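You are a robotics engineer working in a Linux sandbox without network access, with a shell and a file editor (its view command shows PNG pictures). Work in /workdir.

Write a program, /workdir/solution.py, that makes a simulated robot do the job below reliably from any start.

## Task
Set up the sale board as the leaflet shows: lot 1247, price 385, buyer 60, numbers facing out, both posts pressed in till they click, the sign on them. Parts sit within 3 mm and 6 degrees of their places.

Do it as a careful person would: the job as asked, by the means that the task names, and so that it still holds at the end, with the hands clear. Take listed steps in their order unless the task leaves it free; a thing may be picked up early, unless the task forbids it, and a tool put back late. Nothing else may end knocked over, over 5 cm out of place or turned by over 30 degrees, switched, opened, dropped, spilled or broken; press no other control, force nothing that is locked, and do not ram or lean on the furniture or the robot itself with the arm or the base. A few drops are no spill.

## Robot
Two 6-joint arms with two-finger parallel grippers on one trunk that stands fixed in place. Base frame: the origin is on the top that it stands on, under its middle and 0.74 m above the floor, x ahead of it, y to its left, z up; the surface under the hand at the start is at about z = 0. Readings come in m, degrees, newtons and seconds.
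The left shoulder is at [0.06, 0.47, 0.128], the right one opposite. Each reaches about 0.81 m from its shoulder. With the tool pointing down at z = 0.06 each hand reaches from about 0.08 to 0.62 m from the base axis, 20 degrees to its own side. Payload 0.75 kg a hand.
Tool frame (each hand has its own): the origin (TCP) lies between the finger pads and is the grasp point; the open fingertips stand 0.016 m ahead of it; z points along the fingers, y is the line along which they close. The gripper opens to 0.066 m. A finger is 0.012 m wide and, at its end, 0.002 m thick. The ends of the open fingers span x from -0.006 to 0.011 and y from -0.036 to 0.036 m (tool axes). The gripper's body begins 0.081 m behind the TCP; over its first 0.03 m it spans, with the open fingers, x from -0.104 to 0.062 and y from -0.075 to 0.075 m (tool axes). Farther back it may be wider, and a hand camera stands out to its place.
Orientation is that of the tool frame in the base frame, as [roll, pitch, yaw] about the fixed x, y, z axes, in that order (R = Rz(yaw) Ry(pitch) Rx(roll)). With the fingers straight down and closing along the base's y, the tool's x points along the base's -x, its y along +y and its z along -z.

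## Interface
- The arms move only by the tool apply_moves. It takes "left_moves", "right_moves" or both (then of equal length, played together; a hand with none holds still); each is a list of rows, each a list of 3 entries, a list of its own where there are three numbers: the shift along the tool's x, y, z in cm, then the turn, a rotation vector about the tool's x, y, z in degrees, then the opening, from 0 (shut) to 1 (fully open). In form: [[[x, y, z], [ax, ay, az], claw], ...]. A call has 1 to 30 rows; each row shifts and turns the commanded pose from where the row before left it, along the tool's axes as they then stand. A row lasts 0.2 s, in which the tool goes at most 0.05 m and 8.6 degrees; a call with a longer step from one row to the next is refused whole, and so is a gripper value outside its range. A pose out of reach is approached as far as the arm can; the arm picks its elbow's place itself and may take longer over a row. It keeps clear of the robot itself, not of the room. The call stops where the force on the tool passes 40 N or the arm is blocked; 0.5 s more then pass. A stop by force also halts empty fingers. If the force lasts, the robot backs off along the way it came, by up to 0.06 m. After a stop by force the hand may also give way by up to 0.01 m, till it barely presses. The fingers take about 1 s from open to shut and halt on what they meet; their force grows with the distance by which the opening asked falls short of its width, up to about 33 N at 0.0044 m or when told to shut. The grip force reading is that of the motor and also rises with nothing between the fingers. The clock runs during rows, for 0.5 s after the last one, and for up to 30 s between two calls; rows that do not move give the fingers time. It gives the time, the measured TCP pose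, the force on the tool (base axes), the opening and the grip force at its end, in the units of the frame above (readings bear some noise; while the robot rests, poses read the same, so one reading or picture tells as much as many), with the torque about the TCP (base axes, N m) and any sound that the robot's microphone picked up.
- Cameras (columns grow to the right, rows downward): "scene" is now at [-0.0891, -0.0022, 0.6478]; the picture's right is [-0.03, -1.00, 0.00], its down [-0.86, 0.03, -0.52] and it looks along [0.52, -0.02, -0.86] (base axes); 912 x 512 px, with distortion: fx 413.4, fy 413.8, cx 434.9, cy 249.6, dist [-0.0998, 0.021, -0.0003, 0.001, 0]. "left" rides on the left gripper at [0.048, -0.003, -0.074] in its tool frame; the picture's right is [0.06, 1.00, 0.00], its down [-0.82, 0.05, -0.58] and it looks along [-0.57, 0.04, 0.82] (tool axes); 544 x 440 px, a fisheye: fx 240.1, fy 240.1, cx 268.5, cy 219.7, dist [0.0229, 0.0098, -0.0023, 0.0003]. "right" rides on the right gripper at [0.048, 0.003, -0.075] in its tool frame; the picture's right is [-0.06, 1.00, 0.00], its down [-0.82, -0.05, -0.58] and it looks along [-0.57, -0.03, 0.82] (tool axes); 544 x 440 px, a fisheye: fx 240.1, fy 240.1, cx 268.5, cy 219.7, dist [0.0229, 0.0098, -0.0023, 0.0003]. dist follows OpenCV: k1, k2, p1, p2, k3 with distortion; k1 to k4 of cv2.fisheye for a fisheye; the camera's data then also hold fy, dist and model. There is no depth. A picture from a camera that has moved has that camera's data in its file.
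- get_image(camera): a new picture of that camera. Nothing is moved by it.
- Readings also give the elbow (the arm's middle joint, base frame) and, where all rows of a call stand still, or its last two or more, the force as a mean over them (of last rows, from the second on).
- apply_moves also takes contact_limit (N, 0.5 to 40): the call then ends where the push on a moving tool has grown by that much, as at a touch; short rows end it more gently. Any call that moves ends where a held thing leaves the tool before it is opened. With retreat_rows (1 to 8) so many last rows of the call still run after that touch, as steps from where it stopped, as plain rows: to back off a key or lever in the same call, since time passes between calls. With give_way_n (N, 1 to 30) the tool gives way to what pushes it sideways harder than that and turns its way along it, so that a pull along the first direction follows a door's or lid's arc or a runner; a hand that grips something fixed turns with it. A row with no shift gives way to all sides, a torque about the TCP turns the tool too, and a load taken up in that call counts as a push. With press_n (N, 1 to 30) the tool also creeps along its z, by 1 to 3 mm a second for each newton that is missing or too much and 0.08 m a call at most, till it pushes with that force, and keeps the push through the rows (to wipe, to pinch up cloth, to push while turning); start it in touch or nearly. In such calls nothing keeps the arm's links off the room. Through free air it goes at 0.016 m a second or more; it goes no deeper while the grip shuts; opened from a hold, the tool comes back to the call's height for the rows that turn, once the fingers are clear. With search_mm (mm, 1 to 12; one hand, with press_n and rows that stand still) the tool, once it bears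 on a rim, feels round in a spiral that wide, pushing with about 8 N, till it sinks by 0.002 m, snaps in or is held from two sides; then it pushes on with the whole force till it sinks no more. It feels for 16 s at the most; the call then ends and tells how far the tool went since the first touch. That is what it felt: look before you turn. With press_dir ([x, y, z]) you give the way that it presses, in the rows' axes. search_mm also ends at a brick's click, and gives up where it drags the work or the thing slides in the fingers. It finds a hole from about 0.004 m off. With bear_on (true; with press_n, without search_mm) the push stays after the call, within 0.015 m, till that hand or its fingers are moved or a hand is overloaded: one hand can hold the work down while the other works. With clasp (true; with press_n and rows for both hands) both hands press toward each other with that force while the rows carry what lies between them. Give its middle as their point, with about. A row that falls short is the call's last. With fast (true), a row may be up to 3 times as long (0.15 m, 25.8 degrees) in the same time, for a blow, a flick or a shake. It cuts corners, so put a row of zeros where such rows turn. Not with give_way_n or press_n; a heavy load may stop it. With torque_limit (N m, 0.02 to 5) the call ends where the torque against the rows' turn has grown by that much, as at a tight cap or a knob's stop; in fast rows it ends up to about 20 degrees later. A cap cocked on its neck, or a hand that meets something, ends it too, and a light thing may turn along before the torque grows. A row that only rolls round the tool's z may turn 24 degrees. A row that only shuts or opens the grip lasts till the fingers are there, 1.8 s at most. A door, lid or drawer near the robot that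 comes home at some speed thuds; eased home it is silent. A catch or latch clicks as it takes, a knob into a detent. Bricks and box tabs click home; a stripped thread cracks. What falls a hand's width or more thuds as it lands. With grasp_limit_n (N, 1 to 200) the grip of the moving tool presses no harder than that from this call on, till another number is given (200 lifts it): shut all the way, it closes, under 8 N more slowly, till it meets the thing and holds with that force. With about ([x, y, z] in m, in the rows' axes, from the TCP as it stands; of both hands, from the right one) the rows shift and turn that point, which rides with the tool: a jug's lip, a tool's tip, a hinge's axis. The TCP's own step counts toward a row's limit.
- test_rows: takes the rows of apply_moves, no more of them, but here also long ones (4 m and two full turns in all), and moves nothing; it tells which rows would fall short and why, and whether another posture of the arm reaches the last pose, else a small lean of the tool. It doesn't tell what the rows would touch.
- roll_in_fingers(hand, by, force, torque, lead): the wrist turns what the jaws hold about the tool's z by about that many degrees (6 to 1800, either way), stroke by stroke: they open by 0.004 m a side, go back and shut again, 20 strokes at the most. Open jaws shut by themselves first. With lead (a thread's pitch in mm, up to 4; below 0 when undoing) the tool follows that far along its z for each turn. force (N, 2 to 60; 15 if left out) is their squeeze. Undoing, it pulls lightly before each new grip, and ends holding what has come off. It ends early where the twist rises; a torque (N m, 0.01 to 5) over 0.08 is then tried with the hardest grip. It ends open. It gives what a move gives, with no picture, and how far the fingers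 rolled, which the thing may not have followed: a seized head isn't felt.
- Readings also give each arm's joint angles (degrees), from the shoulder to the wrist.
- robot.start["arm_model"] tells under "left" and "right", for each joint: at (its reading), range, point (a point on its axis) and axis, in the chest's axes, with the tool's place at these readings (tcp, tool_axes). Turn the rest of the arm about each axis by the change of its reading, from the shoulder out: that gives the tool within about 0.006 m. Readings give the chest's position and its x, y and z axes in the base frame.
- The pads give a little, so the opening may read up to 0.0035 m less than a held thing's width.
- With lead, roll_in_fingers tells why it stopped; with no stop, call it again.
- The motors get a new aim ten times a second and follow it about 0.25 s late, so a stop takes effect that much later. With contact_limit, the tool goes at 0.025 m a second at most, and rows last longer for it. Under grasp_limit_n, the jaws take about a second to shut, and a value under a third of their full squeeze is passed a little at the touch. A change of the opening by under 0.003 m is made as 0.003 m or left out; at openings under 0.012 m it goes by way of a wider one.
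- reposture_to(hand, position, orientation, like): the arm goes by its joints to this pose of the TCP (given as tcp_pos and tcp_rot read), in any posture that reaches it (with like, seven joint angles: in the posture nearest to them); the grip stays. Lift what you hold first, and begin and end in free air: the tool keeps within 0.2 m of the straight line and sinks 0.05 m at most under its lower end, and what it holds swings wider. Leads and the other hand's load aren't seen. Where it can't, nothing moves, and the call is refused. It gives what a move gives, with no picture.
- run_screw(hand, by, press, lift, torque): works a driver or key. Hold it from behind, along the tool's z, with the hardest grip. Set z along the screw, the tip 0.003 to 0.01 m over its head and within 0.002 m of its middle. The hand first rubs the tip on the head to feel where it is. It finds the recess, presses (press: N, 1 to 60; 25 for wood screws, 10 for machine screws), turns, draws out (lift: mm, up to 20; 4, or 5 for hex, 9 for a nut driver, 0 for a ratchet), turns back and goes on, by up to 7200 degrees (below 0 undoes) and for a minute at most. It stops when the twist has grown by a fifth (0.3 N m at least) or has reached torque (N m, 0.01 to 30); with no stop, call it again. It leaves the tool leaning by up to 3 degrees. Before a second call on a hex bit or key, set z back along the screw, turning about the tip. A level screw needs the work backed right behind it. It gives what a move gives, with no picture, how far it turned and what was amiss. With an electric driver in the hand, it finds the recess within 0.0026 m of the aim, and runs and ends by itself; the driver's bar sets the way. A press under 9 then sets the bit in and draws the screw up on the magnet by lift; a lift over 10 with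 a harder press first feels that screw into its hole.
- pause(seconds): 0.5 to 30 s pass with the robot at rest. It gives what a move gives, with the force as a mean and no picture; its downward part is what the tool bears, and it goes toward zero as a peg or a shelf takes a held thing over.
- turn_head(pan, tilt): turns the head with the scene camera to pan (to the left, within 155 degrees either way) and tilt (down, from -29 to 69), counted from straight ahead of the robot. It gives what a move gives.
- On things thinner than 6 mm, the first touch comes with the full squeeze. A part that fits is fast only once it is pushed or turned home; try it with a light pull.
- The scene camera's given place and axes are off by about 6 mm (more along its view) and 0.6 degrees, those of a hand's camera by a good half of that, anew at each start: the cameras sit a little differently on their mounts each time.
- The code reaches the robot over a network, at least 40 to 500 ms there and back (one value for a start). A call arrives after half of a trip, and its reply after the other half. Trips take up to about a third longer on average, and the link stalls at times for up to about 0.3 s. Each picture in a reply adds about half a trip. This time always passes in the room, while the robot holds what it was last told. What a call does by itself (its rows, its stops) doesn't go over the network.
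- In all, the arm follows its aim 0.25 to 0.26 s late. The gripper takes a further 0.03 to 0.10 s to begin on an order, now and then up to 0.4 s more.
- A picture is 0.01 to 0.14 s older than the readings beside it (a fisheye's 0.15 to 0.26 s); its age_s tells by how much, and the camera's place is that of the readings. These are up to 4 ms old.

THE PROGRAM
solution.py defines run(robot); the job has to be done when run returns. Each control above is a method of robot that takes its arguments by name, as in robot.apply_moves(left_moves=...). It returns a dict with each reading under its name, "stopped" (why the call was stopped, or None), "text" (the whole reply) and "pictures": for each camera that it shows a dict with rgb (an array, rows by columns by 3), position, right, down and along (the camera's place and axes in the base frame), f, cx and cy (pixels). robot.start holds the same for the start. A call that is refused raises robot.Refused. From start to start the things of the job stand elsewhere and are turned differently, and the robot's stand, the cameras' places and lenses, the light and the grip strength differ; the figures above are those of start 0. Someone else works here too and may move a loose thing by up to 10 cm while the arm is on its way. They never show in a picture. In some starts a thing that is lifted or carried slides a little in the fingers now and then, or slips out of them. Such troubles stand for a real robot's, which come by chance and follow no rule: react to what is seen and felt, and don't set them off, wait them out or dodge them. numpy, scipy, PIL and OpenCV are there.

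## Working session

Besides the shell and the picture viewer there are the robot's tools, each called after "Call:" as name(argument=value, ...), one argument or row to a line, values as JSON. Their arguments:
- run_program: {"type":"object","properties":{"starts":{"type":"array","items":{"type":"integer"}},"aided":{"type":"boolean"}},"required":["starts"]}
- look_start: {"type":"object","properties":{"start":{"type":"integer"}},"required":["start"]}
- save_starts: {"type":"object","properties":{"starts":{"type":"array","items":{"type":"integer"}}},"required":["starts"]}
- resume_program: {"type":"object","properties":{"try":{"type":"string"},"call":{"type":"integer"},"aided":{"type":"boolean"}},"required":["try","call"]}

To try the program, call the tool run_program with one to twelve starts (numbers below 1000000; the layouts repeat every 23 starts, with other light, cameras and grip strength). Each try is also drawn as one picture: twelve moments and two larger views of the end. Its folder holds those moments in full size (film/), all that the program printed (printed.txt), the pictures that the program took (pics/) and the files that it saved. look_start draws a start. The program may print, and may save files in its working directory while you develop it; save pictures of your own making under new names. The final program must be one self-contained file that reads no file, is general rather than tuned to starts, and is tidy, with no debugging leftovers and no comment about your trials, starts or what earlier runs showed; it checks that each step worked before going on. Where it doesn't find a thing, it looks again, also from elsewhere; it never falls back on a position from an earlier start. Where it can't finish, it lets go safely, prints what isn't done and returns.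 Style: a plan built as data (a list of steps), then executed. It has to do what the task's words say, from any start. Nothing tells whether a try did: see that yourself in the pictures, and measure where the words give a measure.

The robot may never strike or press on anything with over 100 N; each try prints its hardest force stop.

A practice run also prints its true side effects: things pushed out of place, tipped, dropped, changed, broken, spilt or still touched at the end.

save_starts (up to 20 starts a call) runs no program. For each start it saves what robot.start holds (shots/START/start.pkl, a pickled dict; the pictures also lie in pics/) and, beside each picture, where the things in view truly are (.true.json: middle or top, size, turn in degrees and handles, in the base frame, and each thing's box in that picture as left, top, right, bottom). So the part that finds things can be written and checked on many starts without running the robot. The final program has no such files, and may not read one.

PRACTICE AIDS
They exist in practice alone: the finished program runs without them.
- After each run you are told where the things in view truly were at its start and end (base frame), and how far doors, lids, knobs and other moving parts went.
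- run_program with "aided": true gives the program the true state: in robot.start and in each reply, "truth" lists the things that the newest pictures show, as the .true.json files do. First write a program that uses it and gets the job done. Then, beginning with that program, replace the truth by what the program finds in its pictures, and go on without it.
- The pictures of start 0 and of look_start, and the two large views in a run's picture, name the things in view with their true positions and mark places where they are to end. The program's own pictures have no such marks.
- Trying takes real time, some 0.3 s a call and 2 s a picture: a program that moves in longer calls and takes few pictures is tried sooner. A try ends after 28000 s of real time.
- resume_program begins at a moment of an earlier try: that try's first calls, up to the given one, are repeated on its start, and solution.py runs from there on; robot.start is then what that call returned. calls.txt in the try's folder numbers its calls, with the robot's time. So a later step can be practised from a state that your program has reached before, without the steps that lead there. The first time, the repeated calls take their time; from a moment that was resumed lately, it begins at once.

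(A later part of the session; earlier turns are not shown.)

```bash
cd /workdir && cat src/80_job.py
```

```text
# ---------------------------------------------------------------- the job

# A step: a thing of some kind goes by that depth into its seat on the board, turned any of those ways.
Step = namedtuple('Step', 'name kind digit seat turns depth')
ROWS = (('lot', 'white', '1247'), ('price', 'yellow', '385'), ('buyer', 'blue', '60'))
PLAN = ([Step(f'the {digit} of the {title}', paint, digit, seat, [0], POCKET_DEPTH * MM)
         for title, paint, number in ROWS for digit, seat in zip(number, SEATS['board'][paint])]
        + [Step(f'the {side} post', 'post', None, seat, range(0, 360, 15), POST_DEPTH * MM)
           for side, seat in zip(('left', 'right'), SEATS['board']['post'])]
        + [Step('the sign', 'sign', None, SEATS['board']['sign'][0], [0, 180], (POST_LENGTH - POST_SHOULDER) * MM)])
ENTRY_ROOM = dict(post=.8 * MM, sign=1.5 * MM, **dict.fromkeys(DIGITS, 1.1 * MM))
ENTRY_TRIES = 5
SURE = 6
MOST_EFFORT = 24


class Job:
    def __init__(self, robot):
        self.robot, self.belief = robot, Belief(robot.start)
        self.arms, self.placed, self.clicked = Arms(robot, self.belief), {}, set()
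        self.view, self.aim, self.surveyed = None, None, False

    # ---- looking

    def look(self, camera):
        belief = self.belief
        self.view = View(camera, self.robot.get_image(camera=camera)['pictures'][camera], belief.balances, belief.mat)
        if belief.mat is None:
            belief.learn_mat(self.view)
        before_look(self, camera)  #dev
        seen = belief.observe(self.view)
        audit(self, camera, seen)  #dev
        return seen

    def step_back(self):
        """Takes the hands out of the way and looks at the whole table."""
        for hand in HANDS:
            self.arms.park(hand)
        self.look('scene')

    def survey(self):
        """Looks at the table with every camera, which also shows the errors of both arms."""
        belief = self.belief
        if belief.mat is None:
            for hand in HANDS:
                self.arms.draw_in(hand)
            self.look('scene')
        for hand in HANDS:
            spots = [belief.where(thing)[:3, 3] + thing.shape.high * UP for thing in belief.things]
            self.look_from_near(np.array(spots), UP, .25, .2, [hand])
        self.hunt(belief.stock)
        self.surveyed = True

    def look_from_near(self, spots, normals, close, lowest=.12, hands=HANDS):
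        options = stations(self.belief, hands, spots, normals, close, lowest)
        if not options:
            raise Trouble('there is no place to look from')
        hand, q = options[0]
        self.arms.park(HANDS[1 - HANDS.index(hand)])
        self.arms.travel(hand, q)
        return self.look(hand)

    def hunt(self, things):
        """Looks over the mat with the hands' cameras, first where the head can't see, till the things are found."""
        belief = self.belief
        spots = RANDOM.uniform(belief.mat.min(0) + .02 * UP, belief.mat.max(0) + .02 * UP, (400, 3))
        spots = spots[Solids(belief.bodies()).distance(spots) > .01]
        eye = belief.eye(self.view, belief.x)[:3, 3]
        hidden = Solids(belief.bodies()).cast(eye, unit(spots - eye))[0] < norm(spots - eye)
        spots = np.vstack([spots[::3], spots[hidden]])
        for _ in range(10):
            if all(thing.known for thing in things) or len(spots) < 3:
                break
            self.look_from_near(spots, UP, .3, .22)
            toward = spots - self.view.eye[:3, 3]
            clear = Solids(belief.bodies()).cast(self.view.eye[:3, 3], unit(toward))[0] > norm(toward)
            spots = spots[~(clear & self.view.holds(self.view.project(spots), 40) & (norm(toward) < .45))]

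    def inspect(self, blocks):
        """Looks closely at blocks, most of all at the faces that have been read least well."""
        keys = [(block, k, n) for block in blocks for k, n in np.ndindex(len(TURNOVERS), len(PRINTS))]
        faces = np.array([self.belief.where(block) @ TURNOVERS[k] @ PRINTS[n][0] for block, k, n in keys])
        needs = np.array([RANDOM.uniform(4, 8) / (8 + block.prints.get((k, n), (0, 0))[0]) for block, k, n in keys])
        self.look_from_near(faces[:, :3, 3], faces[:, :3, 2] * needs[:, None], .1)

    def expect(self, hand, places):
        """Looks with a hand's camera and makes sure that things show, each near the place it was planned for."""
        seen = self.look(hand)
        self.check_place(self.belief.board, None)
        for thing, planned in places.items():
            if thing not in seen and not (thing.snug and thing.parent in seen):
                if thing.found and thing.parent not in HANDS:
                    self.belief.lose(thing)
                raise Trouble(f'the {thing.name} does not show where it should')
            self.check_place(thing, planned)

    def check_place(self, thing, planned):
        corners = np.vstack(thing.shape.corners)
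        if not thing.known or planned is not None and norm(apply(self.belief.where(thing) - planned, corners)).max() > .018:
            raise Trouble(f'the {thing.name} has moved')

    # ---- choosing

    def reading(self, thing):
        """A block's likeliest digit and turnover."""
        for digit in DIGITS.get(thing.kind, ()):
            block, turnover, _, _ = self.belief.identify(thing.kind, digit)
            if block is thing:
                return digit, turnover
        return None, thing.odds().max(1).argmax() if thing.kind in DIGITS else 0

    def turnover(self, thing):
        """The pose, in a thing's frame, of the frame in which it stands upright and faces front."""
        return TURNOVERS[self.reading(thing)[1]]

    def seats(self, step, thing):
        """The poses on the board that a step allows a thing."""
        return list(step.seat @ turn(2, np.array(step.turns) * DEG) @ inv(self.turnover(thing)))

    def sits(self, step, thing):
        """Whether a thing is down in the seat of a step; from then on it is known to be there."""
        belief, seats = self.belief, np.array(self.seats(step, thing))
        errors = apply(inv(belief.where(belief.board)) @ belief.where(thing) - seats, np.vstack(thing.shape.corners))
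        errors = (abs(errors) / (5 * MM, 5 * MM, 3 * MM)).max((1, 2))
        if thing.parent in HANDS or errors.min() > 1:
            return False
        if not thing.snug:
            belief.hand_over(thing, belief.board)
            belief.insist(lambda x: inv(belief.where(belief.board, x) @ seats[errors.argmin()]) @ belief.where(thing, x),
                          seated(thing.shape))
            thing.snug = True
        return True

    def candidates(self, step):
        """The things that can serve for a step; it looks till it is sure of them."""
        belief = self.belief
        wanted = [belief.board] + [thing for thing in belief.stock if thing.kind == step.kind]
        for attempt in range(7):
            if step.digit and belief.board.known and belief.all(step.kind):
                block, _, odds, rival = belief.identify(step.kind, step.digit)
                if block and odds > SURE:
                    return [block]
                if block and (rival or attempt % 2) or all(thing.known for thing in wanted):
                    self.inspect({block, rival} - {None})
                    continue
            elif all(thing.known for thing in wanted):
                return wanted[1:]
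            self.hunt(wanted)
        raise Trouble(f'{step.name} was not found')

    def done(self, step):
        thing = self.placed.get(step.name)
        if not (thing and thing.known and thing.snug):
            thing = self.placed[step.name] = next((thing for thing in self.candidates(step) if self.sits(step, thing)), None)
        return thing is not None and (thing.kind != 'post' or thing in self.clicked)

    def plan(self, thing, step, keep_clear=()):
        """The next leg for a thing: toward a step's seat or, with no step, aside."""
        upright = inv(self.turnover(thing))
        goals = [self.belief.where(self.belief.board) @ seat for seat in self.seats(step, thing)] if step else []
        standing, _, *lying = resting_poses(thing.shape)
        leg = plan_leg(self.belief, thing, goals, np.array([standing]) @ upright, keep_clear)
        if not leg and (self.belief.where(thing) @ inv(upright))[2, 2] < .9:
            leg = plan_leg(self.belief, thing, goals, np.array([standing] * 3 + lying) @ upright, keep_clear)
        return leg

    def helpful_drag(self, step, things, cost):
        """A pull on the board that makes a step of that cost cheaper, pull included, or None."""
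        belief, board = self.belief, self.belief.board
        spare, start = belief.identify('yellow', '9')[0], board.relative
        movable = [other for other in belief.things
                   if other.kind in LIGHT and not other.parent and other is not spare and self.plan(other, None)]
        drags = plan_drags(belief, np.array([later.seat[:3, 3] for later in PLAN[PLAN.index(step):]]), movable)
        totals = []
        for drag in drags:
            board.relative = drag.path[-1]
            legs = [self.plan(thing, step) for thing in things]
            totals.append(4 + drag.cost + min(leg.cost if leg else 99 for leg in legs))
        board.relative = start
        note('drags', cost, [(len(d.path), len(d.blockers), round(t, 1)) for d, t in zip(drags, totals)])  #dev
        return drags[np.argmin(totals)] if min(totals, default=np.inf) < cost else None

    # ---- handling

    def home_in(self, hand, target, places, tolerance):
        """Goes to a pose that depends on what is seen, and looks, till the tool is there."""
        for tries in range(6):
            note('home', tries, (target() - self.belief.where(hand))[:3, 3] / MM, round(self.arms.miss(hand, target()) / MM, 2))  #dev
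            if self.arms.miss(hand, target()) < tolerance + max(tries - 1, 0) ** 2 * .2 * MM:
                return
            self.arms.reach(hand, target(), .8 * tolerance)
            self.expect(hand, places)
        raise Trouble(f'the {hand} hand does not get to its place')

    def seize(self, thing, hand, grip):
        """Shuts a hand on a thing."""
        belief, arms = self.belief, self.arms
        places, reading = {thing: belief.where(thing)}, self.reading(thing)
        self.aim = hand, places[thing] @ grip.open
        arms.travel(hand, inverse(hand, places[thing] @ grip.open @ BACK), grip.span + TAKING_ROOM)
        self.expect(hand, places)
        if self.reading(thing) != reading:
            raise Trouble(f'the {thing.name} reads otherwise from near')
        self.home_in(hand, lambda: belief.where(thing) @ grip.open @ BACK, places, 3 * MM)
        try:
            self.home_in(hand, lambda: belief.where(thing) @ grip.open, places, 2.2 * MM)
            arms.open_to(hand, 0)
            note('shut', thing.kind, round(belief.openings[hand] / MM, 1), 'for', grip.width / MM)  #dev
            if abs(belief.openings[hand] + MM - grip.width) > 3.5 * MM + .4 * abs(grip.span - grip.width):
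                raise Trouble(f'the grip on the {thing.name} has the wrong width')
        except Trouble:
            self.let_go(hand, grip.span)
            raise

    def let_go(self, hand, width):
        self.arms.open_to(hand, width + LEAVING_ROOM)
        self.arms.line(hand, self.belief.where(hand) @ BACK, BRISK, free=False)

    def lift(self, hand):
        self.arms.line(hand, LIFT @ self.belief.where(hand), BRISK, free=False)

    def get_clear(self):
        """After a slip or a knock: opens a hand that should be empty, raises it and looks."""
        while self.arms.startled:
            hand, held = self.arms.startled.pop(), self.belief.held
            if not held or held.parent != hand:
                self.arms.open_to(hand, max(self.belief.openings[hand], self.arms.grasp + TAKING_ROOM))
            if np.isfinite(awkwardness(hand, self.belief.where(hand)[None], 3 * DEG)):
                self.lift(hand)
            self.look(hand)

    def take(self, thing, hand, grip):
        belief = self.belief
        self.seize(thing, hand, grip)
        self.clicked.discard(thing)
        belief.hand_over(thing, hand)
        thing.relative, self.arms.grasp = thing.relative @ grip.open @ inv(grip.shut), grip.width
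        belief.loosen(thing, spread(.7, 3, .7, 3, .4, 4) * (1 + grip.cost / 2), belief.where(hand) @ pose(PAD))
        belief.insist(lambda x: pose(-PAD) @ inv(belief.where(hand, x)) @ belief.where(thing, x) @ grip.shut @ pose(PAD),
                      spread(20, .3, 20, .4, 20, .6 * (1 + 3 * grip.cost)))
        self.lift(hand)

    def put(self, thing, parent, seat, depth):
        """Sets a held thing into a seat of that depth, or onto the table (parent None)."""
        belief, arms, hand = self.belief, self.arms, thing.parent
        places = {thing: None, **({parent: belief.where(parent)} if parent else {})}

        def tool(height):
            return shift(z=height) @ belief.where(parent) @ seat @ inv(thing.relative)

        def height():
            return belief.where(thing)[2, 3] - (belief.where(parent) @ seat)[2, 3]

        def enter():
            aside = np.zeros(3)
            for tries in range(ENTRY_TRIES):
                if tries:
                    arms.line(hand, pose(aside) @ tool(depth + 5 * MM), free=False)
                    self.expect(hand, places)
                if thing.kind == 'sign':
                    belief.loosen(thing, spread(3, 0, 0, 0, 0, 0), belief.where(thing))
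                    self.look('scene')
                self.home_in(hand, lambda: pose(aside) @ tool(depth + 4 * MM), places, ENTRY_ROOM[thing.kind])
                arms.line(hand, pose(aside) @ tool(depth - 7.5 * MM), free=False)
                note('entered', round((depth - height()) / MM, 1), np.round(apply(inv(belief.where(parent) @ seat) @ belief.where(thing), np.zeros(3))[0, :2] / MM, 1))  #dev
                if height() < depth - 3.5 * MM:
                    return
                drift = (belief.where(thing) - belief.where(parent) @ seat)[:3, 3] * (1, 1, 0)
                aside -= np.clip(.6 * drift, -MM, MM)
                if tries and norm(drift) < MM:
                    break
            arms.feel_in(hand)
            self.expect(hand, places)
            note('felt', round((depth - height()) / MM, 1), arms.reply['text'].split('first touch')[-1][:30], np.arccos((inv(seat) @ belief.where(thing))[2, 2]) / DEG)  #dev
            if (inv(seat) @ belief.where(thing))[2, 2] < np.cos(8 * DEG):
                raise Trouble(f'the {thing.name} is cocked')

        def lower(newtons):
            arms.line(hand, shift(z=-height()) @ belief.where(hand), free=False, push=-newtons * UP)
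            note('lowered to', round(height() / MM, 1), newtons, np.round(arms.reply[hand + '_wrist_force']))  #dev

        self.aim = hand, tool(0)
        for short in (.12, 0)[parent is None:]:
            arms.travel(hand, inverse(hand, tool(LIFT[2, 3])), short=short)
            belief.loosen(thing, spread(.3, .3, 2.5, .2, .2, .2) + spread(0, 0, 0, 1, 1, 0) * (thing.kind == 'sign'))
            self.expect(hand, {thing: None} if short else places)
            for what, planned in places.items():
                self.check_place(what, planned)
        if not np.isfinite(awkwardness(hand, tool(0)[None], 2 * DEG)):
            raise Trouble(f'the {thing.name} has turned in the fingers')
        self.home_in(hand, lambda: tool(LIFT[2, 3]), places, 5 * MM)
        arms.sounds = ''
        try:
            if depth:
                enter()
                for newtons in (3, 9):
                    if height() < depth - 3.5 * MM and (newtons < 9 or height() > 2 * MM):
                        lower(newtons)
                if height() > depth / 2:
                    belief.loosen(thing, spread(2, .3, 3, .3, 6, .3), belief.where(hand) @ pose(PAD))
                    raise Trouble(f'the {thing.name} does not go in')
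            else:
                self.home_in(hand, lambda: tool(5 * MM), places, 4 * MM)
                lower(1.5)
        except Trouble:
            self.lift(hand)
            raise
        if parent:
            belief.loosen(parent, on_table(.4, .15))
            belief.set(thing, parent, seat, seated(thing.shape))
        else:
            belief.hand_over(thing, None)
            belief.loosen(thing, spread(1.5, 1.5, 3, 1.5, 1.5, 1.5))
            belief.insist(lambda x: inv(seat) @ belief.where(thing, x), spread(50, 50, .2, .15, .15, 50))
        self.let_go(hand, belief.openings[hand])
        if thing.kind == 'post' and 'snap' in arms.sounds:
            self.clicked.add(thing)
        self.expect(hand, {thing: None})
        note('put', thing.kind, untwist(inv(seat) @ thing.relative) * np.repeat([1000, 1 / DEG], 3), thing.fit and (thing.fit.count, round(thing.fit.edges, 2)))  #dev

    def press(self, post, hand, grip):
        """Takes a post by its pin and bears down on its shoulder, harder and harder till it clicks."""
        belief, arms = self.belief, self.arms
        self.seize(post, hand, grip)
        over_shoulder = apply(inv(belief.where(post)) @ belief.where(hand), FINGER_PIECES[0])[:, 2].min() - POST_SHOULDER * MM
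        on_shoulder, arms.sounds = shift(z=-over_shoulder) @ belief.where(hand), ''
        for newtons in (12, 20, 26, 32, 38):
            reply = arms.line(hand, on_shoulder, free=False, push=-newtons * UP)
            note('pressed', newtons, (belief.where(hand) - on_shoulder)[:3, 3] / MM, np.round(reply[hand + '_wrist_force']))  #dev
            if 'snap' in arms.sounds or reply['stopped']:
                break
        arms.line(hand, shift(z=MM) @ belief.where(hand), free=False)
        self.let_go(hand, grip.width)
        belief.loosen(post, spread(.3, .3, 1, .5, .5, 1))
        belief.loosen(belief.board, on_table(.7, .3))
        if 'snap' not in arms.sounds:
            raise Trouble('the post has not clicked')
        self.clicked.add(post)

    def drag(self, hand, grip, path):
        belief, board = self.belief, self.belief.board
        self.seize(board, hand, grip)
        way = np.array(path[1:]) @ inv(path[0]) @ belief.where(hand)
        self.arms.follow(hand, inverse(hand, way), .01, free=False)
        self.arms.line(hand, belief.where(hand), free=False)
        reached = norm(way[:, :3, 3] - belief.where(hand)[:3, 3]).argmin()
        belief.set(board, None, path[1 + reached], on_table(8, 4))
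        self.let_go(hand, grip.width + 8 * MM)
        self.look(hand)
        note('dragged', len(path) - 1, reached + 1, untwist(inv(path[1 + reached]) @ belief.where(board)) * np.repeat([1000, 1 / DEG], 3))  #dev

    def move(self, thing, step, leg, keep_clear=()):
        """Carries out one leg. Once the thing is in the hand, the leg is planned anew for the grip as it is."""
        if leg and leg.stops is None:
            return self.press(thing, leg.hand, leg.grip)
        if leg and thing.parent not in HANDS:
            thing.stops = leg.stops
            self.take(thing, leg.hand, leg.grip)
            leg = self.plan(thing, step, keep_clear)
        if not leg:
            raise Trouble(f'there is no way on for the {thing.name}')
        thing.stops = leg.stops[1:]
        if leg.stops:
            return self.put(thing, None, leg.stops[0], 0)
        return self.put(thing, self.belief.board, self.seats(step, thing)[leg.goal], step.depth)

    # ---- the whole

    def advance(self, step):
        """Does one move toward a step: with its thing, or to bring the board within reach."""
        belief, held = self.belief, self.belief.held
        things = [thing for thing in self.candidates(step) if thing not in self.clicked]
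        for hand in HANDS:
            self.arms.park(hand)
        seat = Solids([(SHAPES[step.kind], belief.where(belief.board) @ step.seat)])
        for other in belief.things:
            if other.kind in LIGHT and not (held or other.snug and other not in things) and seat.distance(
                    apply(belief.where(other), other.shape.outline)).min() < 2 * MM:
                if other not in things:
                    return self.move(other, None, self.plan(other, None))
                things = [other]
        legs = {thing: plan_press(belief, thing) if self.sits(step, thing) else self.plan(thing, step)
                for thing in things if held in (None, thing)}
        thing = min(filter(legs.get, legs), key=lambda thing: legs[thing].cost, default=None)
        if held and not thing:
            return self.move(held, None, self.plan(held, None))
        if not held and (not thing or legs[thing].cost > 18):
            if drag := self.helpful_drag(step, things, legs[thing].cost if thing else np.inf):
                if not drag.blockers:
                    return self.drag(drag.hand, drag.grip, drag.path)
                lane = [(BOARD, T) for T in drag.path[::-2]]
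                note('clearing', len(drag.blockers))  #dev
                return self.move(drag.blockers[0], None, self.plan(drag.blockers[0], None, lane), lane)
        if not thing:
            raise Trouble(f'{step.name} is out of reach')
        return self.move(thing, step, legs[thing])

    def work(self):
        """Looks, and works at the first step that is not done, till none is left or one goes on failing.
        Gives the steps from that one on."""
        efforts, left = Counter(), PLAN
        while left and efforts[left[0].name] < MOST_EFFORT:
            self.aim = None
            try:
                self.get_clear()
                if not self.surveyed:
                    self.survey()
                self.step_back()
                left = PLAN
                while left and self.done(left[0]):
                    left = left[1:]
                if left:
                    note('=====', left[0].name)  #dev
                    efforts[left[0].name] += 1
                    self.advance(left[0])
            except (Trouble, self.robot.Refused) as trouble:
                print(f'At {left[0].name}: {trouble}.')
                note('TROUBLE', trouble)  #dev
                efforts[left[0].name] += 2
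                if self.aim:
                    self.belief.snags.append(self.aim)
        return left

    def withdraw(self):
        """Sets down what is still held, and takes the hands away."""
        belief = self.belief
        for _ in range(3):
            with contextlib.suppress(Trouble, self.robot.Refused):
                if belief.held:
                    self.move(belief.held, None, self.plan(belief.held, None))
        with contextlib.suppress(Trouble, self.robot.Refused):
            if held := belief.held:
                hand, lowest = held.parent, apply(belief.where(held), held.shape.outline)[:, 2].min()
                self.arms.line(hand, shift(z=-lowest) @ belief.where(hand), free=False, contact_limit=15)
                belief.hand_over(held, None)
                self.let_go(hand, belief.openings[hand])
        for hand in HANDS:
            with contextlib.suppress(Trouble, self.robot.Refused):
                self.arms.park(hand)


def run(robot):
    job = Job(robot)
    left = job.work()
    job.withdraw()
    print('Not done: ' + ', '.join(step.name for step in left) + '.' if left else 'The sale board is set up.')
```

```bash
cd /workdir && cat src/40_belief.py
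```

```text
# ---------------------------------------------------------------- what is where

SHAPES = dict(board=BOARD, leaflet=LEAFLET, sign=SIGN, holder=HOLDER, post=POST, **BLOCKS)
STOCK = dict(board=1, leaflet=1, sign=1, holder=1, post=2, **{paint: len(DIGITS[paint]) for paint in DIGITS})
LIGHT = ('sign', 'post', *DIGITS)
# The seats that a thing offers to each kind of thing.
SEATS = dict(holder=dict(post=[shift(x * MM, 0, 4 * MM) for x in (-28, 28)]),
             board=dict(post=[shift(x * MM, y * MM, (z - POST_DEPTH) * MM) for x, y, z in HOLES],
                        sign=[shift(0, HOLES[0][1] * MM, (HOLES[0][2] - POST_DEPTH + POST_SHOULDER) * MM)],
                        **{paint: [shift(x * MM, y * MM, (z - POCKET_DEPTH) * MM) for x, y, z in row]
                           for paint, row in POCKETS.items()}))


def spread(x, y, z, about_x, about_y, about_z):
    return np.array([x * MM, y * MM, z * MM, about_x * DEG, about_y * DEG, about_z * DEG])


def on_table(millimetres, degrees):
    return spread(millimetres, millimetres, .2, .15, .15, degrees)


def seated(shape):
    return spread(.5, .5, .5, 1.2, min(.018 / shape.high[0], 1.2), .03 / shape.high[0])


def cocked(shape):
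    return spread(8, 1, 5, 2, min(.45 / shape.high[0], 20), 2)


SCENE_ERROR, MOUNT_ERROR = spread(5, 5, 9, .6, .6, .6), spread(2.5, 2.5, 5, .4, .4, .4)
JOINT_ERROR = np.array([.8, .8, .8, 2.5, 2.5, 2.5]) * DEG
SAG_ERROR = np.array([.01, .15, .2, 1.2, 1.2, .01]) * DEG
SLACK = np.array([.08, .08, .1, .22, .22, .22]) * DEG


def weight_moments(hand, q):
    """The moments (N m) of the arm's own weight about its joints."""
    _, shoulder, elbow, roll, pitch, _, _ = links(hand, q)
    masses = [(.8, shoulder @ pose(.7 * ELBOW)), (.8, elbow @ shift(z=.15)), (.9, pitch @ shift(z=.09))]
    moments = np.zeros(q.shape)
    for joint, frame, axis, first in ((1, shoulder, 1, 0), (2, elbow, 1, 1), (3, roll, 2, 2), (4, pitch, 1, 2)):
        lever = sum(mass * (at - frame)[..., :3, 3] for mass, at in masses[first:])
        moments[..., joint] = (np.cross(lever, -9.8 * UP) * frame[..., :3, axis]).sum(-1)
    return moments


def tool_reading(reply, hand):
    return pose(reply[hand + '_tcp_pos'], Rotation.from_euler('xyz', reply[hand + '_tcp_rot'], True).as_matrix())


def convincing(kind, fit, more=0):
    """Whether a fit is good enough; very plain edges make up for an odd colour, unless more is asked."""
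    if fit is None:
        return False
    least_edges, least_fill = dict(leaflet=(.45, .5), post=(.5, .45), sign=(.55, .25)).get(kind, (.55, .5))
    painted = fit.fill > (least_fill / 3 if fit.edges > .8 and not more else least_fill)
    return painted and fit.edges > least_edges + more and fit.u @ fit.u < 40


def find_on_mat(view, kind, rests, known):
    """The best fit of a thing to pixels that no known body explains: its pose laid flat, and as fitted."""
    shape, solids, fits = SHAPES[kind], Solids(known), []
    size = norm(shape.high - shape.low)
    for rest in rests:
        for T in likely_poses(view, shape, rest, known):
            root = carry(inv(T) @ pose(apply(T, shape.middle)[0])) * spread(
                2 + 15 * size, 2 + 15 * size, 3, .7, .7, 2 + .5 / size)
            fit = fit_shape(view, shape, T, known, root, tries=1)
            if convincing(kind, fit, .1) and fit.count >= 18 and solids.distance(
                    apply(fit.pose, shape.centres)).min() > 3 * MM:
                fits.append((fit.edges + .3 * fit.fill, fit, rest))
    if not fits:
        return None
    _, fit, rest = max(fits, key=lambda entry: entry[0])
    flat = fit.pose @ inv(rest)
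    return shift(*flat[:2, 3]) @ turn(2, np.arctan2(flat[1, 0], flat[0, 0])) @ rest, fit.pose


class Thing:
    """A thing, posed relative to its parent: the table (None), a hand or another thing.
    It is upset once it may lie anyhow, and snug while it is sure to sit in a seat of its parent."""

    def __init__(self, kind, row):
        self.kind, self.shape, self.row = kind, SHAPES[kind], row
        self.name = kind + ' block' * (kind in DIGITS)
        self.parent, self.relative, self.prints, self.stops = None, np.eye(4), {}, []
        self.found = self.upset = self.snug = False

    @property
    def known(self):
        return self.found and (not isinstance(self.parent, Thing) or self.parent.known)

    def odds(self):
        """The log odds of each of a block's digits (columns) in each of its turnovers (rows)."""
        odds = np.zeros((len(TURNOVERS), len(DIGITS[self.kind]))) - [[0], [0], [3], [3]]
        for (turnover, _), (_, read) in self.prints.items():
            odds[turnover] += read
        return odds


class Belief:
    """A Kalman filter. Its state has rows of six: the scene camera's error; for each arm the errors of its
    camera's mount, of its joints' zeros, of their sag and of their slack; then each thing's error."""

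    ARM_ROWS = dict(left=1, right=5)

    def __init__(self, start):
        kinds = [kind for kind, count in STOCK.items() for _ in range(count)]
        self.stock = [Thing(kind, 9 + n) for n, kind in enumerate(kinds)]
        self.board, self.leaflet, _, holder, *posts = self.stock[:6]
        self.balances, self.mat, self.looks = {}, None, dict.fromkeys(HANDS, 0)
        self.angles, self.openings, self.mounts, self.snags = {}, {}, {}, []
        errors = np.concatenate([SCENE_ERROR] + 2 * [MOUNT_ERROR, JOINT_ERROR, SAG_ERROR, SLACK])
        self.x, self.P = np.zeros((9 + len(kinds), 6)), np.diag(np.pad(errors, (0, 6 * len(kinds))) ** 2)
        self.read(start)
        for hand in HANDS:
            self.mounts[hand] = inv(tool_reading(start, hand)) @ View(hand, start['pictures'][hand], self.balances).told
        for post, seat in zip(posts, SEATS['holder']['post']):
            self.set(post, holder, seat, spread(.7, .7, .5, 1, 1, .1))
            post.snug = True

    @property
    def things(self):
        return [thing for thing in self.stock if thing.known]

    @property
    def held(self):
        return next((thing for thing in self.things if thing.parent in HANDS), None)

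    def read(self, reply):
        """Takes in the arms' readings; the slack of an arm that has moved is known less well."""
        for hand in HANDS:
            angles = inverse(hand, tool_reading(reply, hand))
            kept = np.exp(-norm(angles - self.angles.get(hand, angles)) / .6)
            row = self.ARM_ROWS[hand] + 3
            span = slice(6 * row, 6 * row + 6)
            self.x[row] *= kept
            self.P[span] *= kept
            self.P[:, span] *= kept
            self.P[span, span] += (1 - kept ** 2) * np.diag(SLACK ** 2)
            self.angles[hand], self.openings[hand] = angles, reply[hand + '_gripper_width']

    def joint_error(self, hand, q, x=None):
        x, row = self.x if x is None else x, self.ARM_ROWS[hand]
        return x[..., row + 1, :] + x[..., row + 2, :] * weight_moments(hand, q) + x[..., row + 3, :]

    def joints(self, hand, x=None):
        return self.angles[hand] + self.joint_error(hand, self.angles[hand], x)

    def where(self, what, x=None):
        """The true pose of a thing, of a hand's tool or of the table (None)."""
        x = self.x if x is None else x
        if what is None:
            return np.eye(4)
        if what in HANDS:
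            return forward(what, self.joints(what, x))
        return self.where(what.parent, x) @ what.relative @ twist(x[..., what.row, :])

    def eye(self, view, x):
        if view.camera in HANDS:
            return self.where(view.camera, x) @ self.mounts[view.camera] @ twist(x[..., self.ARM_ROWS[view.camera], :])
        return view.told @ twist(x[..., 0, :])

    def all(self, kind):
        return [thing for thing in self.things if thing.kind == kind]

    def bodies(self, without=()):
        """Every thing and the robot, without the given things and arms."""
        bodies = [(thing.shape, self.where(thing)) for thing in self.things if thing not in without]
        for hand in set(HANDS) - set(without):
            bodies += arm_bodies(hand, self.joints(hand), self.openings[hand])
        return bodies + [(BODY, np.eye(4))]

    def linearise(self, function):
        """A pose that depends on the state, its derivative and a square root of its covariance."""
        T = function(self.x)
        H = untwist(inv(T) @ function(self.x + 1e-6 * np.eye(self.x.size).reshape(-1, *self.x.shape))).T / 1e-6
        return T, H, np.linalg.cholesky(H @ self.P @ H.T + np.diag(spread(.05, .05, .05, .02, .02, .02) ** 2))

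    def absorb(self, H, root, u, information):
        gain = np.linalg.solve(root, H @ self.P).T
        self.x += (gain @ u).reshape(-1, 6)
        self.P -= gain @ (np.eye(6) - np.linalg.inv(np.eye(6) + information)) @ gain.T
        for thing in self.stock:
            thing.relative = thing.relative @ twist(self.x[thing.row])
        self.x[9:] = 0

    def loosen(self, thing, amount, frame=None):
        """Adds doubt to a thing's pose, along and about the axes of a frame. If none is given, it lies at the
        thing's middle and has the thing's own axes if that is in a seat, else the base's."""
        T, span = self.where(thing), slice(6 * thing.row, 6 * thing.row + 6)
        if frame is None:
            frame = pose(apply(T, thing.shape.middle)[0], T[:3, :3] if isinstance(thing.parent, Thing) else np.eye(3))
        root = carry(inv(T) @ frame) * amount
        self.P[span, span] += root @ root.T

    def set(self, thing, parent, relative, amount):
        """Gives a thing a pose that owes nothing to what was known of it."""
        span = slice(6 * thing.row, 6 * thing.row + 6)
        thing.parent, thing.relative, thing.found = parent, relative, True
        self.P[span] = self.P[:, span] = 0
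        self.loosen(thing, amount)

    def hand_over(self, thing, parent):
        """Gives a thing another parent and keeps what is known of its pose."""
        thing.relative, H, _ = self.linearise(lambda x: inv(self.where(parent, x)) @ self.where(thing, x))
        thing.parent, thing.snug, F = parent, False, np.eye(self.x.size)
        F[6 * thing.row:6 * thing.row + 6] = H
        self.P = F @ self.P @ F.T

    def insist(self, function, amount):
        """Takes in that a pose which depends on the state is the identity, within an amount."""
        T, H, root = self.linearise(function)
        A = root / amount[:, None]
        self.absorb(H, root, np.linalg.solve(np.eye(6) + A.T @ A, A.T @ (untwist(inv(T)) / amount)), A.T @ A)

    def fit(self, view, shape, where, others, guess=None):
        """Fits a shape whose pose depends on the state; gives the fit and what it takes to absorb it."""
        view.eye = self.eye(view, self.x)
        T, H, root = self.linearise(lambda x: inv(self.eye(view, x)) @ where(x))
        return fit_shape(view, shape, view.eye @ T, others, root, guess), H, root

    def sight(self, view, thing, guess=None):
        """Like fit, for a thing. The fit is None if the thing is hidden, or a post seen end on, which mirrors."""
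        fit, H, root = self.fit(view, thing.shape, lambda x: self.where(thing, x), self.bodies([thing]), guess)
        thing.fit = fit  #dev
        sight_line = unit(apply(inv(self.where(thing)), view.eye[:3, 3])[0] - thing.shape.middle)
        end_on = thing.kind == 'post' and abs(sight_line[2]) > np.cos(13 * DEG)
        return fit if fit and fit.count >= 14 and not end_on else None, H, root

    def track(self, view, thing, guess=None, more=0):
        """Whether a thing shows at its place; if so, the state is corrected by it."""
        fit, H, root = self.sight(view, thing, guess)
        if convincing(thing.kind, fit, more):
            self.absorb(H, root, fit.u, fit.information)
        return convincing(thing.kind, fit, more)

    def upsets(self, thing):
        """The ever larger ways in which a thing may have left its pose, each as the arguments of loosen."""
        if thing.parent in HANDS:
            return [(spread(.7, .7, 8, .3, .3, .3),), (spread(6, .5, 9, 1, 15, 1), self.where(thing.parent) @ pose(PAD))]
        if thing.parent:
            return [(spread(2, 2, 4, 3, 3, 3),), (cocked(thing.shape),), (spread(4, 4, 8, 9, 9, 5),)]
        return [(spread(7, 7, 1.2, .15, .15, .6 / norm(thing.shape.high)),)]

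    def follow(self, view, thing):
        """Like track, but the thing may have slid or been nudged. One that has plainly left its place is lost."""
        fit, H, root = self.sight(view, thing)
        if fit is None:
            return False
        usual = chosen = self.P
        for size, upset in enumerate(self.upsets(thing)):
            if thing.snug or convincing(thing.kind, fit) and (fit.edges > .8 or fit.count < 40):
                break
            self.P = usual.copy()
            self.loosen(thing, *upset)
            wider = self.sight(view, thing)
            note('miss', view.camera, thing.kind, thing.row, upset[0][4] / DEG, [f and (f.count, round(f.edges, 2), round(f.fill, 2), round(f.u @ f.u)) for f in (fit, wider[0])]) if not convincing(thing.kind, fit) or merit(wider[0]) > merit(fit) + .1 else 0  #dev
            if convincing(thing.kind, wider[0]) and merit(wider[0]) > merit(fit) + .1 * (size + convincing(thing.kind, fit)):
                (fit, H, root), chosen = wider, self.P
        self.P = chosen
        thing.fit = fit  #dev
        if convincing(thing.kind, fit):
            self.absorb(H, root, fit.u, fit.information)
            return True
        gone = fit.fill < .25 and fit.count > 20 or fit.count > 50 and thing.parent is None
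        if gone and fit.edges < .45 and thing.parent not in HANDS and thing is not self.leaflet:
            self.lose(thing)
        return False

    def lose(self, thing):
        note('lost', thing.kind, thing.row)  #dev
        thing.parent, thing.prints, thing.stops, thing.upset = None, {}, [], thing.kind in LIGHT
        thing.found = thing.snug = False

    def discover(self, view, thing):
        """Seeks a missing thing on the mat; one that was upset also lying down, and in the vacant seats."""
        view.eye = self.eye(view, self.x)
        rests = resting_poses(thing.shape)[::2] if thing.upset else [np.eye(4)]
        if found := find_on_mat(view, thing.kind, rests, self.bodies()):
            self.set(thing, None, found[0], on_table(25, 15))
            self.track(view, thing, found[1])
            note('found', view.camera, thing.kind, thing.row, found[0][:3, 3], found[0][2, :3], round(thing.fit.edges, 2), round(thing.fit.fill, 2)) if thing.fit else 0  #dev
            return True
        for parent in self.things if thing.upset else ():
            for seat in SEATS.get(parent.kind, {}).get(thing.kind, ()):
                if not any(other.parent is parent and norm((other.relative - seat)[:3, 3]) < .01 for other in self.things):
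                    for amount in (spread(1.5, 1.5, 4, 3, 6, 2), cocked(thing.shape)):
                        self.set(thing, parent, seat, amount)
                        if self.track(view, thing, more=.2):
                            return True
                    thing.parent, thing.found = None, False
        return False

    def observe(self, view):
        """Follows the known things, seeks the missing ones and reads the blocks; gives the things seen."""
        if view.camera in HANDS:
            self.angles[view.camera] = inverse(view.camera, view.told @ inv(self.mounts[view.camera]))
            self.looks[view.camera] += 1
            if self.looks[view.camera] <= 2:
                self.learn_fingers(view)
        followed = [thing for thing in self.stock if thing is not self.leaflet or view.camera == 'scene']
        seen, absent = [thing for thing in followed if thing.known and self.follow(view, thing)], set()
        for thing in self.stock:
            if thing.found or thing.kind in absent:
                continue
            if self.discover(view, thing):
                seen.append(thing)
            else:
                absent.add(thing.kind)
        for thing in seen:
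            if thing.kind in DIGITS and not thing.snug:
                self.read_block(view, thing)
        return seen

    def read_block(self, view, block):
        """Reads a block's faces where this picture shows them more finely than those before."""
        view.eye, T, others = self.eye(view, self.x), self.where(block), Solids(self.bodies([block]))
        for key in np.ndindex(len(TURNOVERS), len(PRINTS)):
            detail, read = read_print(view, block.kind, T @ TURNOVERS[key[0]], *PRINTS[key[1]], others)
            if detail > .95 * block.prints.get(key, (0, 0))[0]:
                block.prints[key] = detail, read

    def identify(self, paint, digit):
        """The block that bears a digit, its turnover, the log odds of this and the block next most likely."""
        blocks, column = self.all(paint), DIGITS[paint].index(digit)
        odds, cases = [block.odds() for block in blocks], {}
        for columns in itertools.permutations(range(len(DIGITS[paint])), len(blocks)):
            total = sum(table[:, k].max() for table, k in zip(odds, columns))
            found = {(None, 0): total}
            if column in columns:
                n = columns.index(column)
                found = {(blocks[n], k): total + v - odds[n][:, column].max() for k, v in enumerate(odds[n][:, column])}
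            cases.update({case: max(value, cases.get(case, -np.inf)) for case, value in found.items()})
        ranked = sorted(cases, key=cases.get, reverse=True) + [(None, 0)]
        return *ranked[0], cases[ranked[0]] - cases[ranked[1]], ranked[1][0]

    def learn_fingers(self, view):
        """Corrects the camera's mount by the outlines of its hand's fingertips."""
        hand = view.camera
        for side in (-1, 1):
            slide = shift(y=side * self.openings[hand] / 2)
            rest = Shape([(corners, 'robot') for corners in FINGERS[side].corners[1:]])
            others = self.bodies([hand]) + [(rest, self.where(hand) @ slide)]
            fit, H, root = self.fit(view, FINGERTIPS[side], lambda x: self.where(hand, x) @ slide, others)
            if fit and fit.edges > .6:
                self.absorb(H, root, fit.u, fit.information / 2)

    def learn_mat(self, view):
        """The mat's rectangle, from the green pixels that hang together with its middle."""
        green = cv2.morphologyEx(view.hues[MAT].astype(np.uint8), cv2.MORPH_OPEN, np.ones((5, 5), np.uint8))
        _, labels, stats, _ = cv2.connectedComponentsWithStats(green)
        large = stats[:, cv2.CC_STAT_AREA] > .1 * stats[1:, cv2.CC_STAT_AREA].max()
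        spots = view.on_level(view.rays(np.argwhere(large[labels] & (labels > 0))[::5, ::-1]), 0)
        (x0, y0, _), (x1, y1, _) = np.percentile(spots, (.1, 99.9), 0) / MM
        self.mat = view.mat = box(x0, x1, y0, y1, 0, 0)[::2]
```

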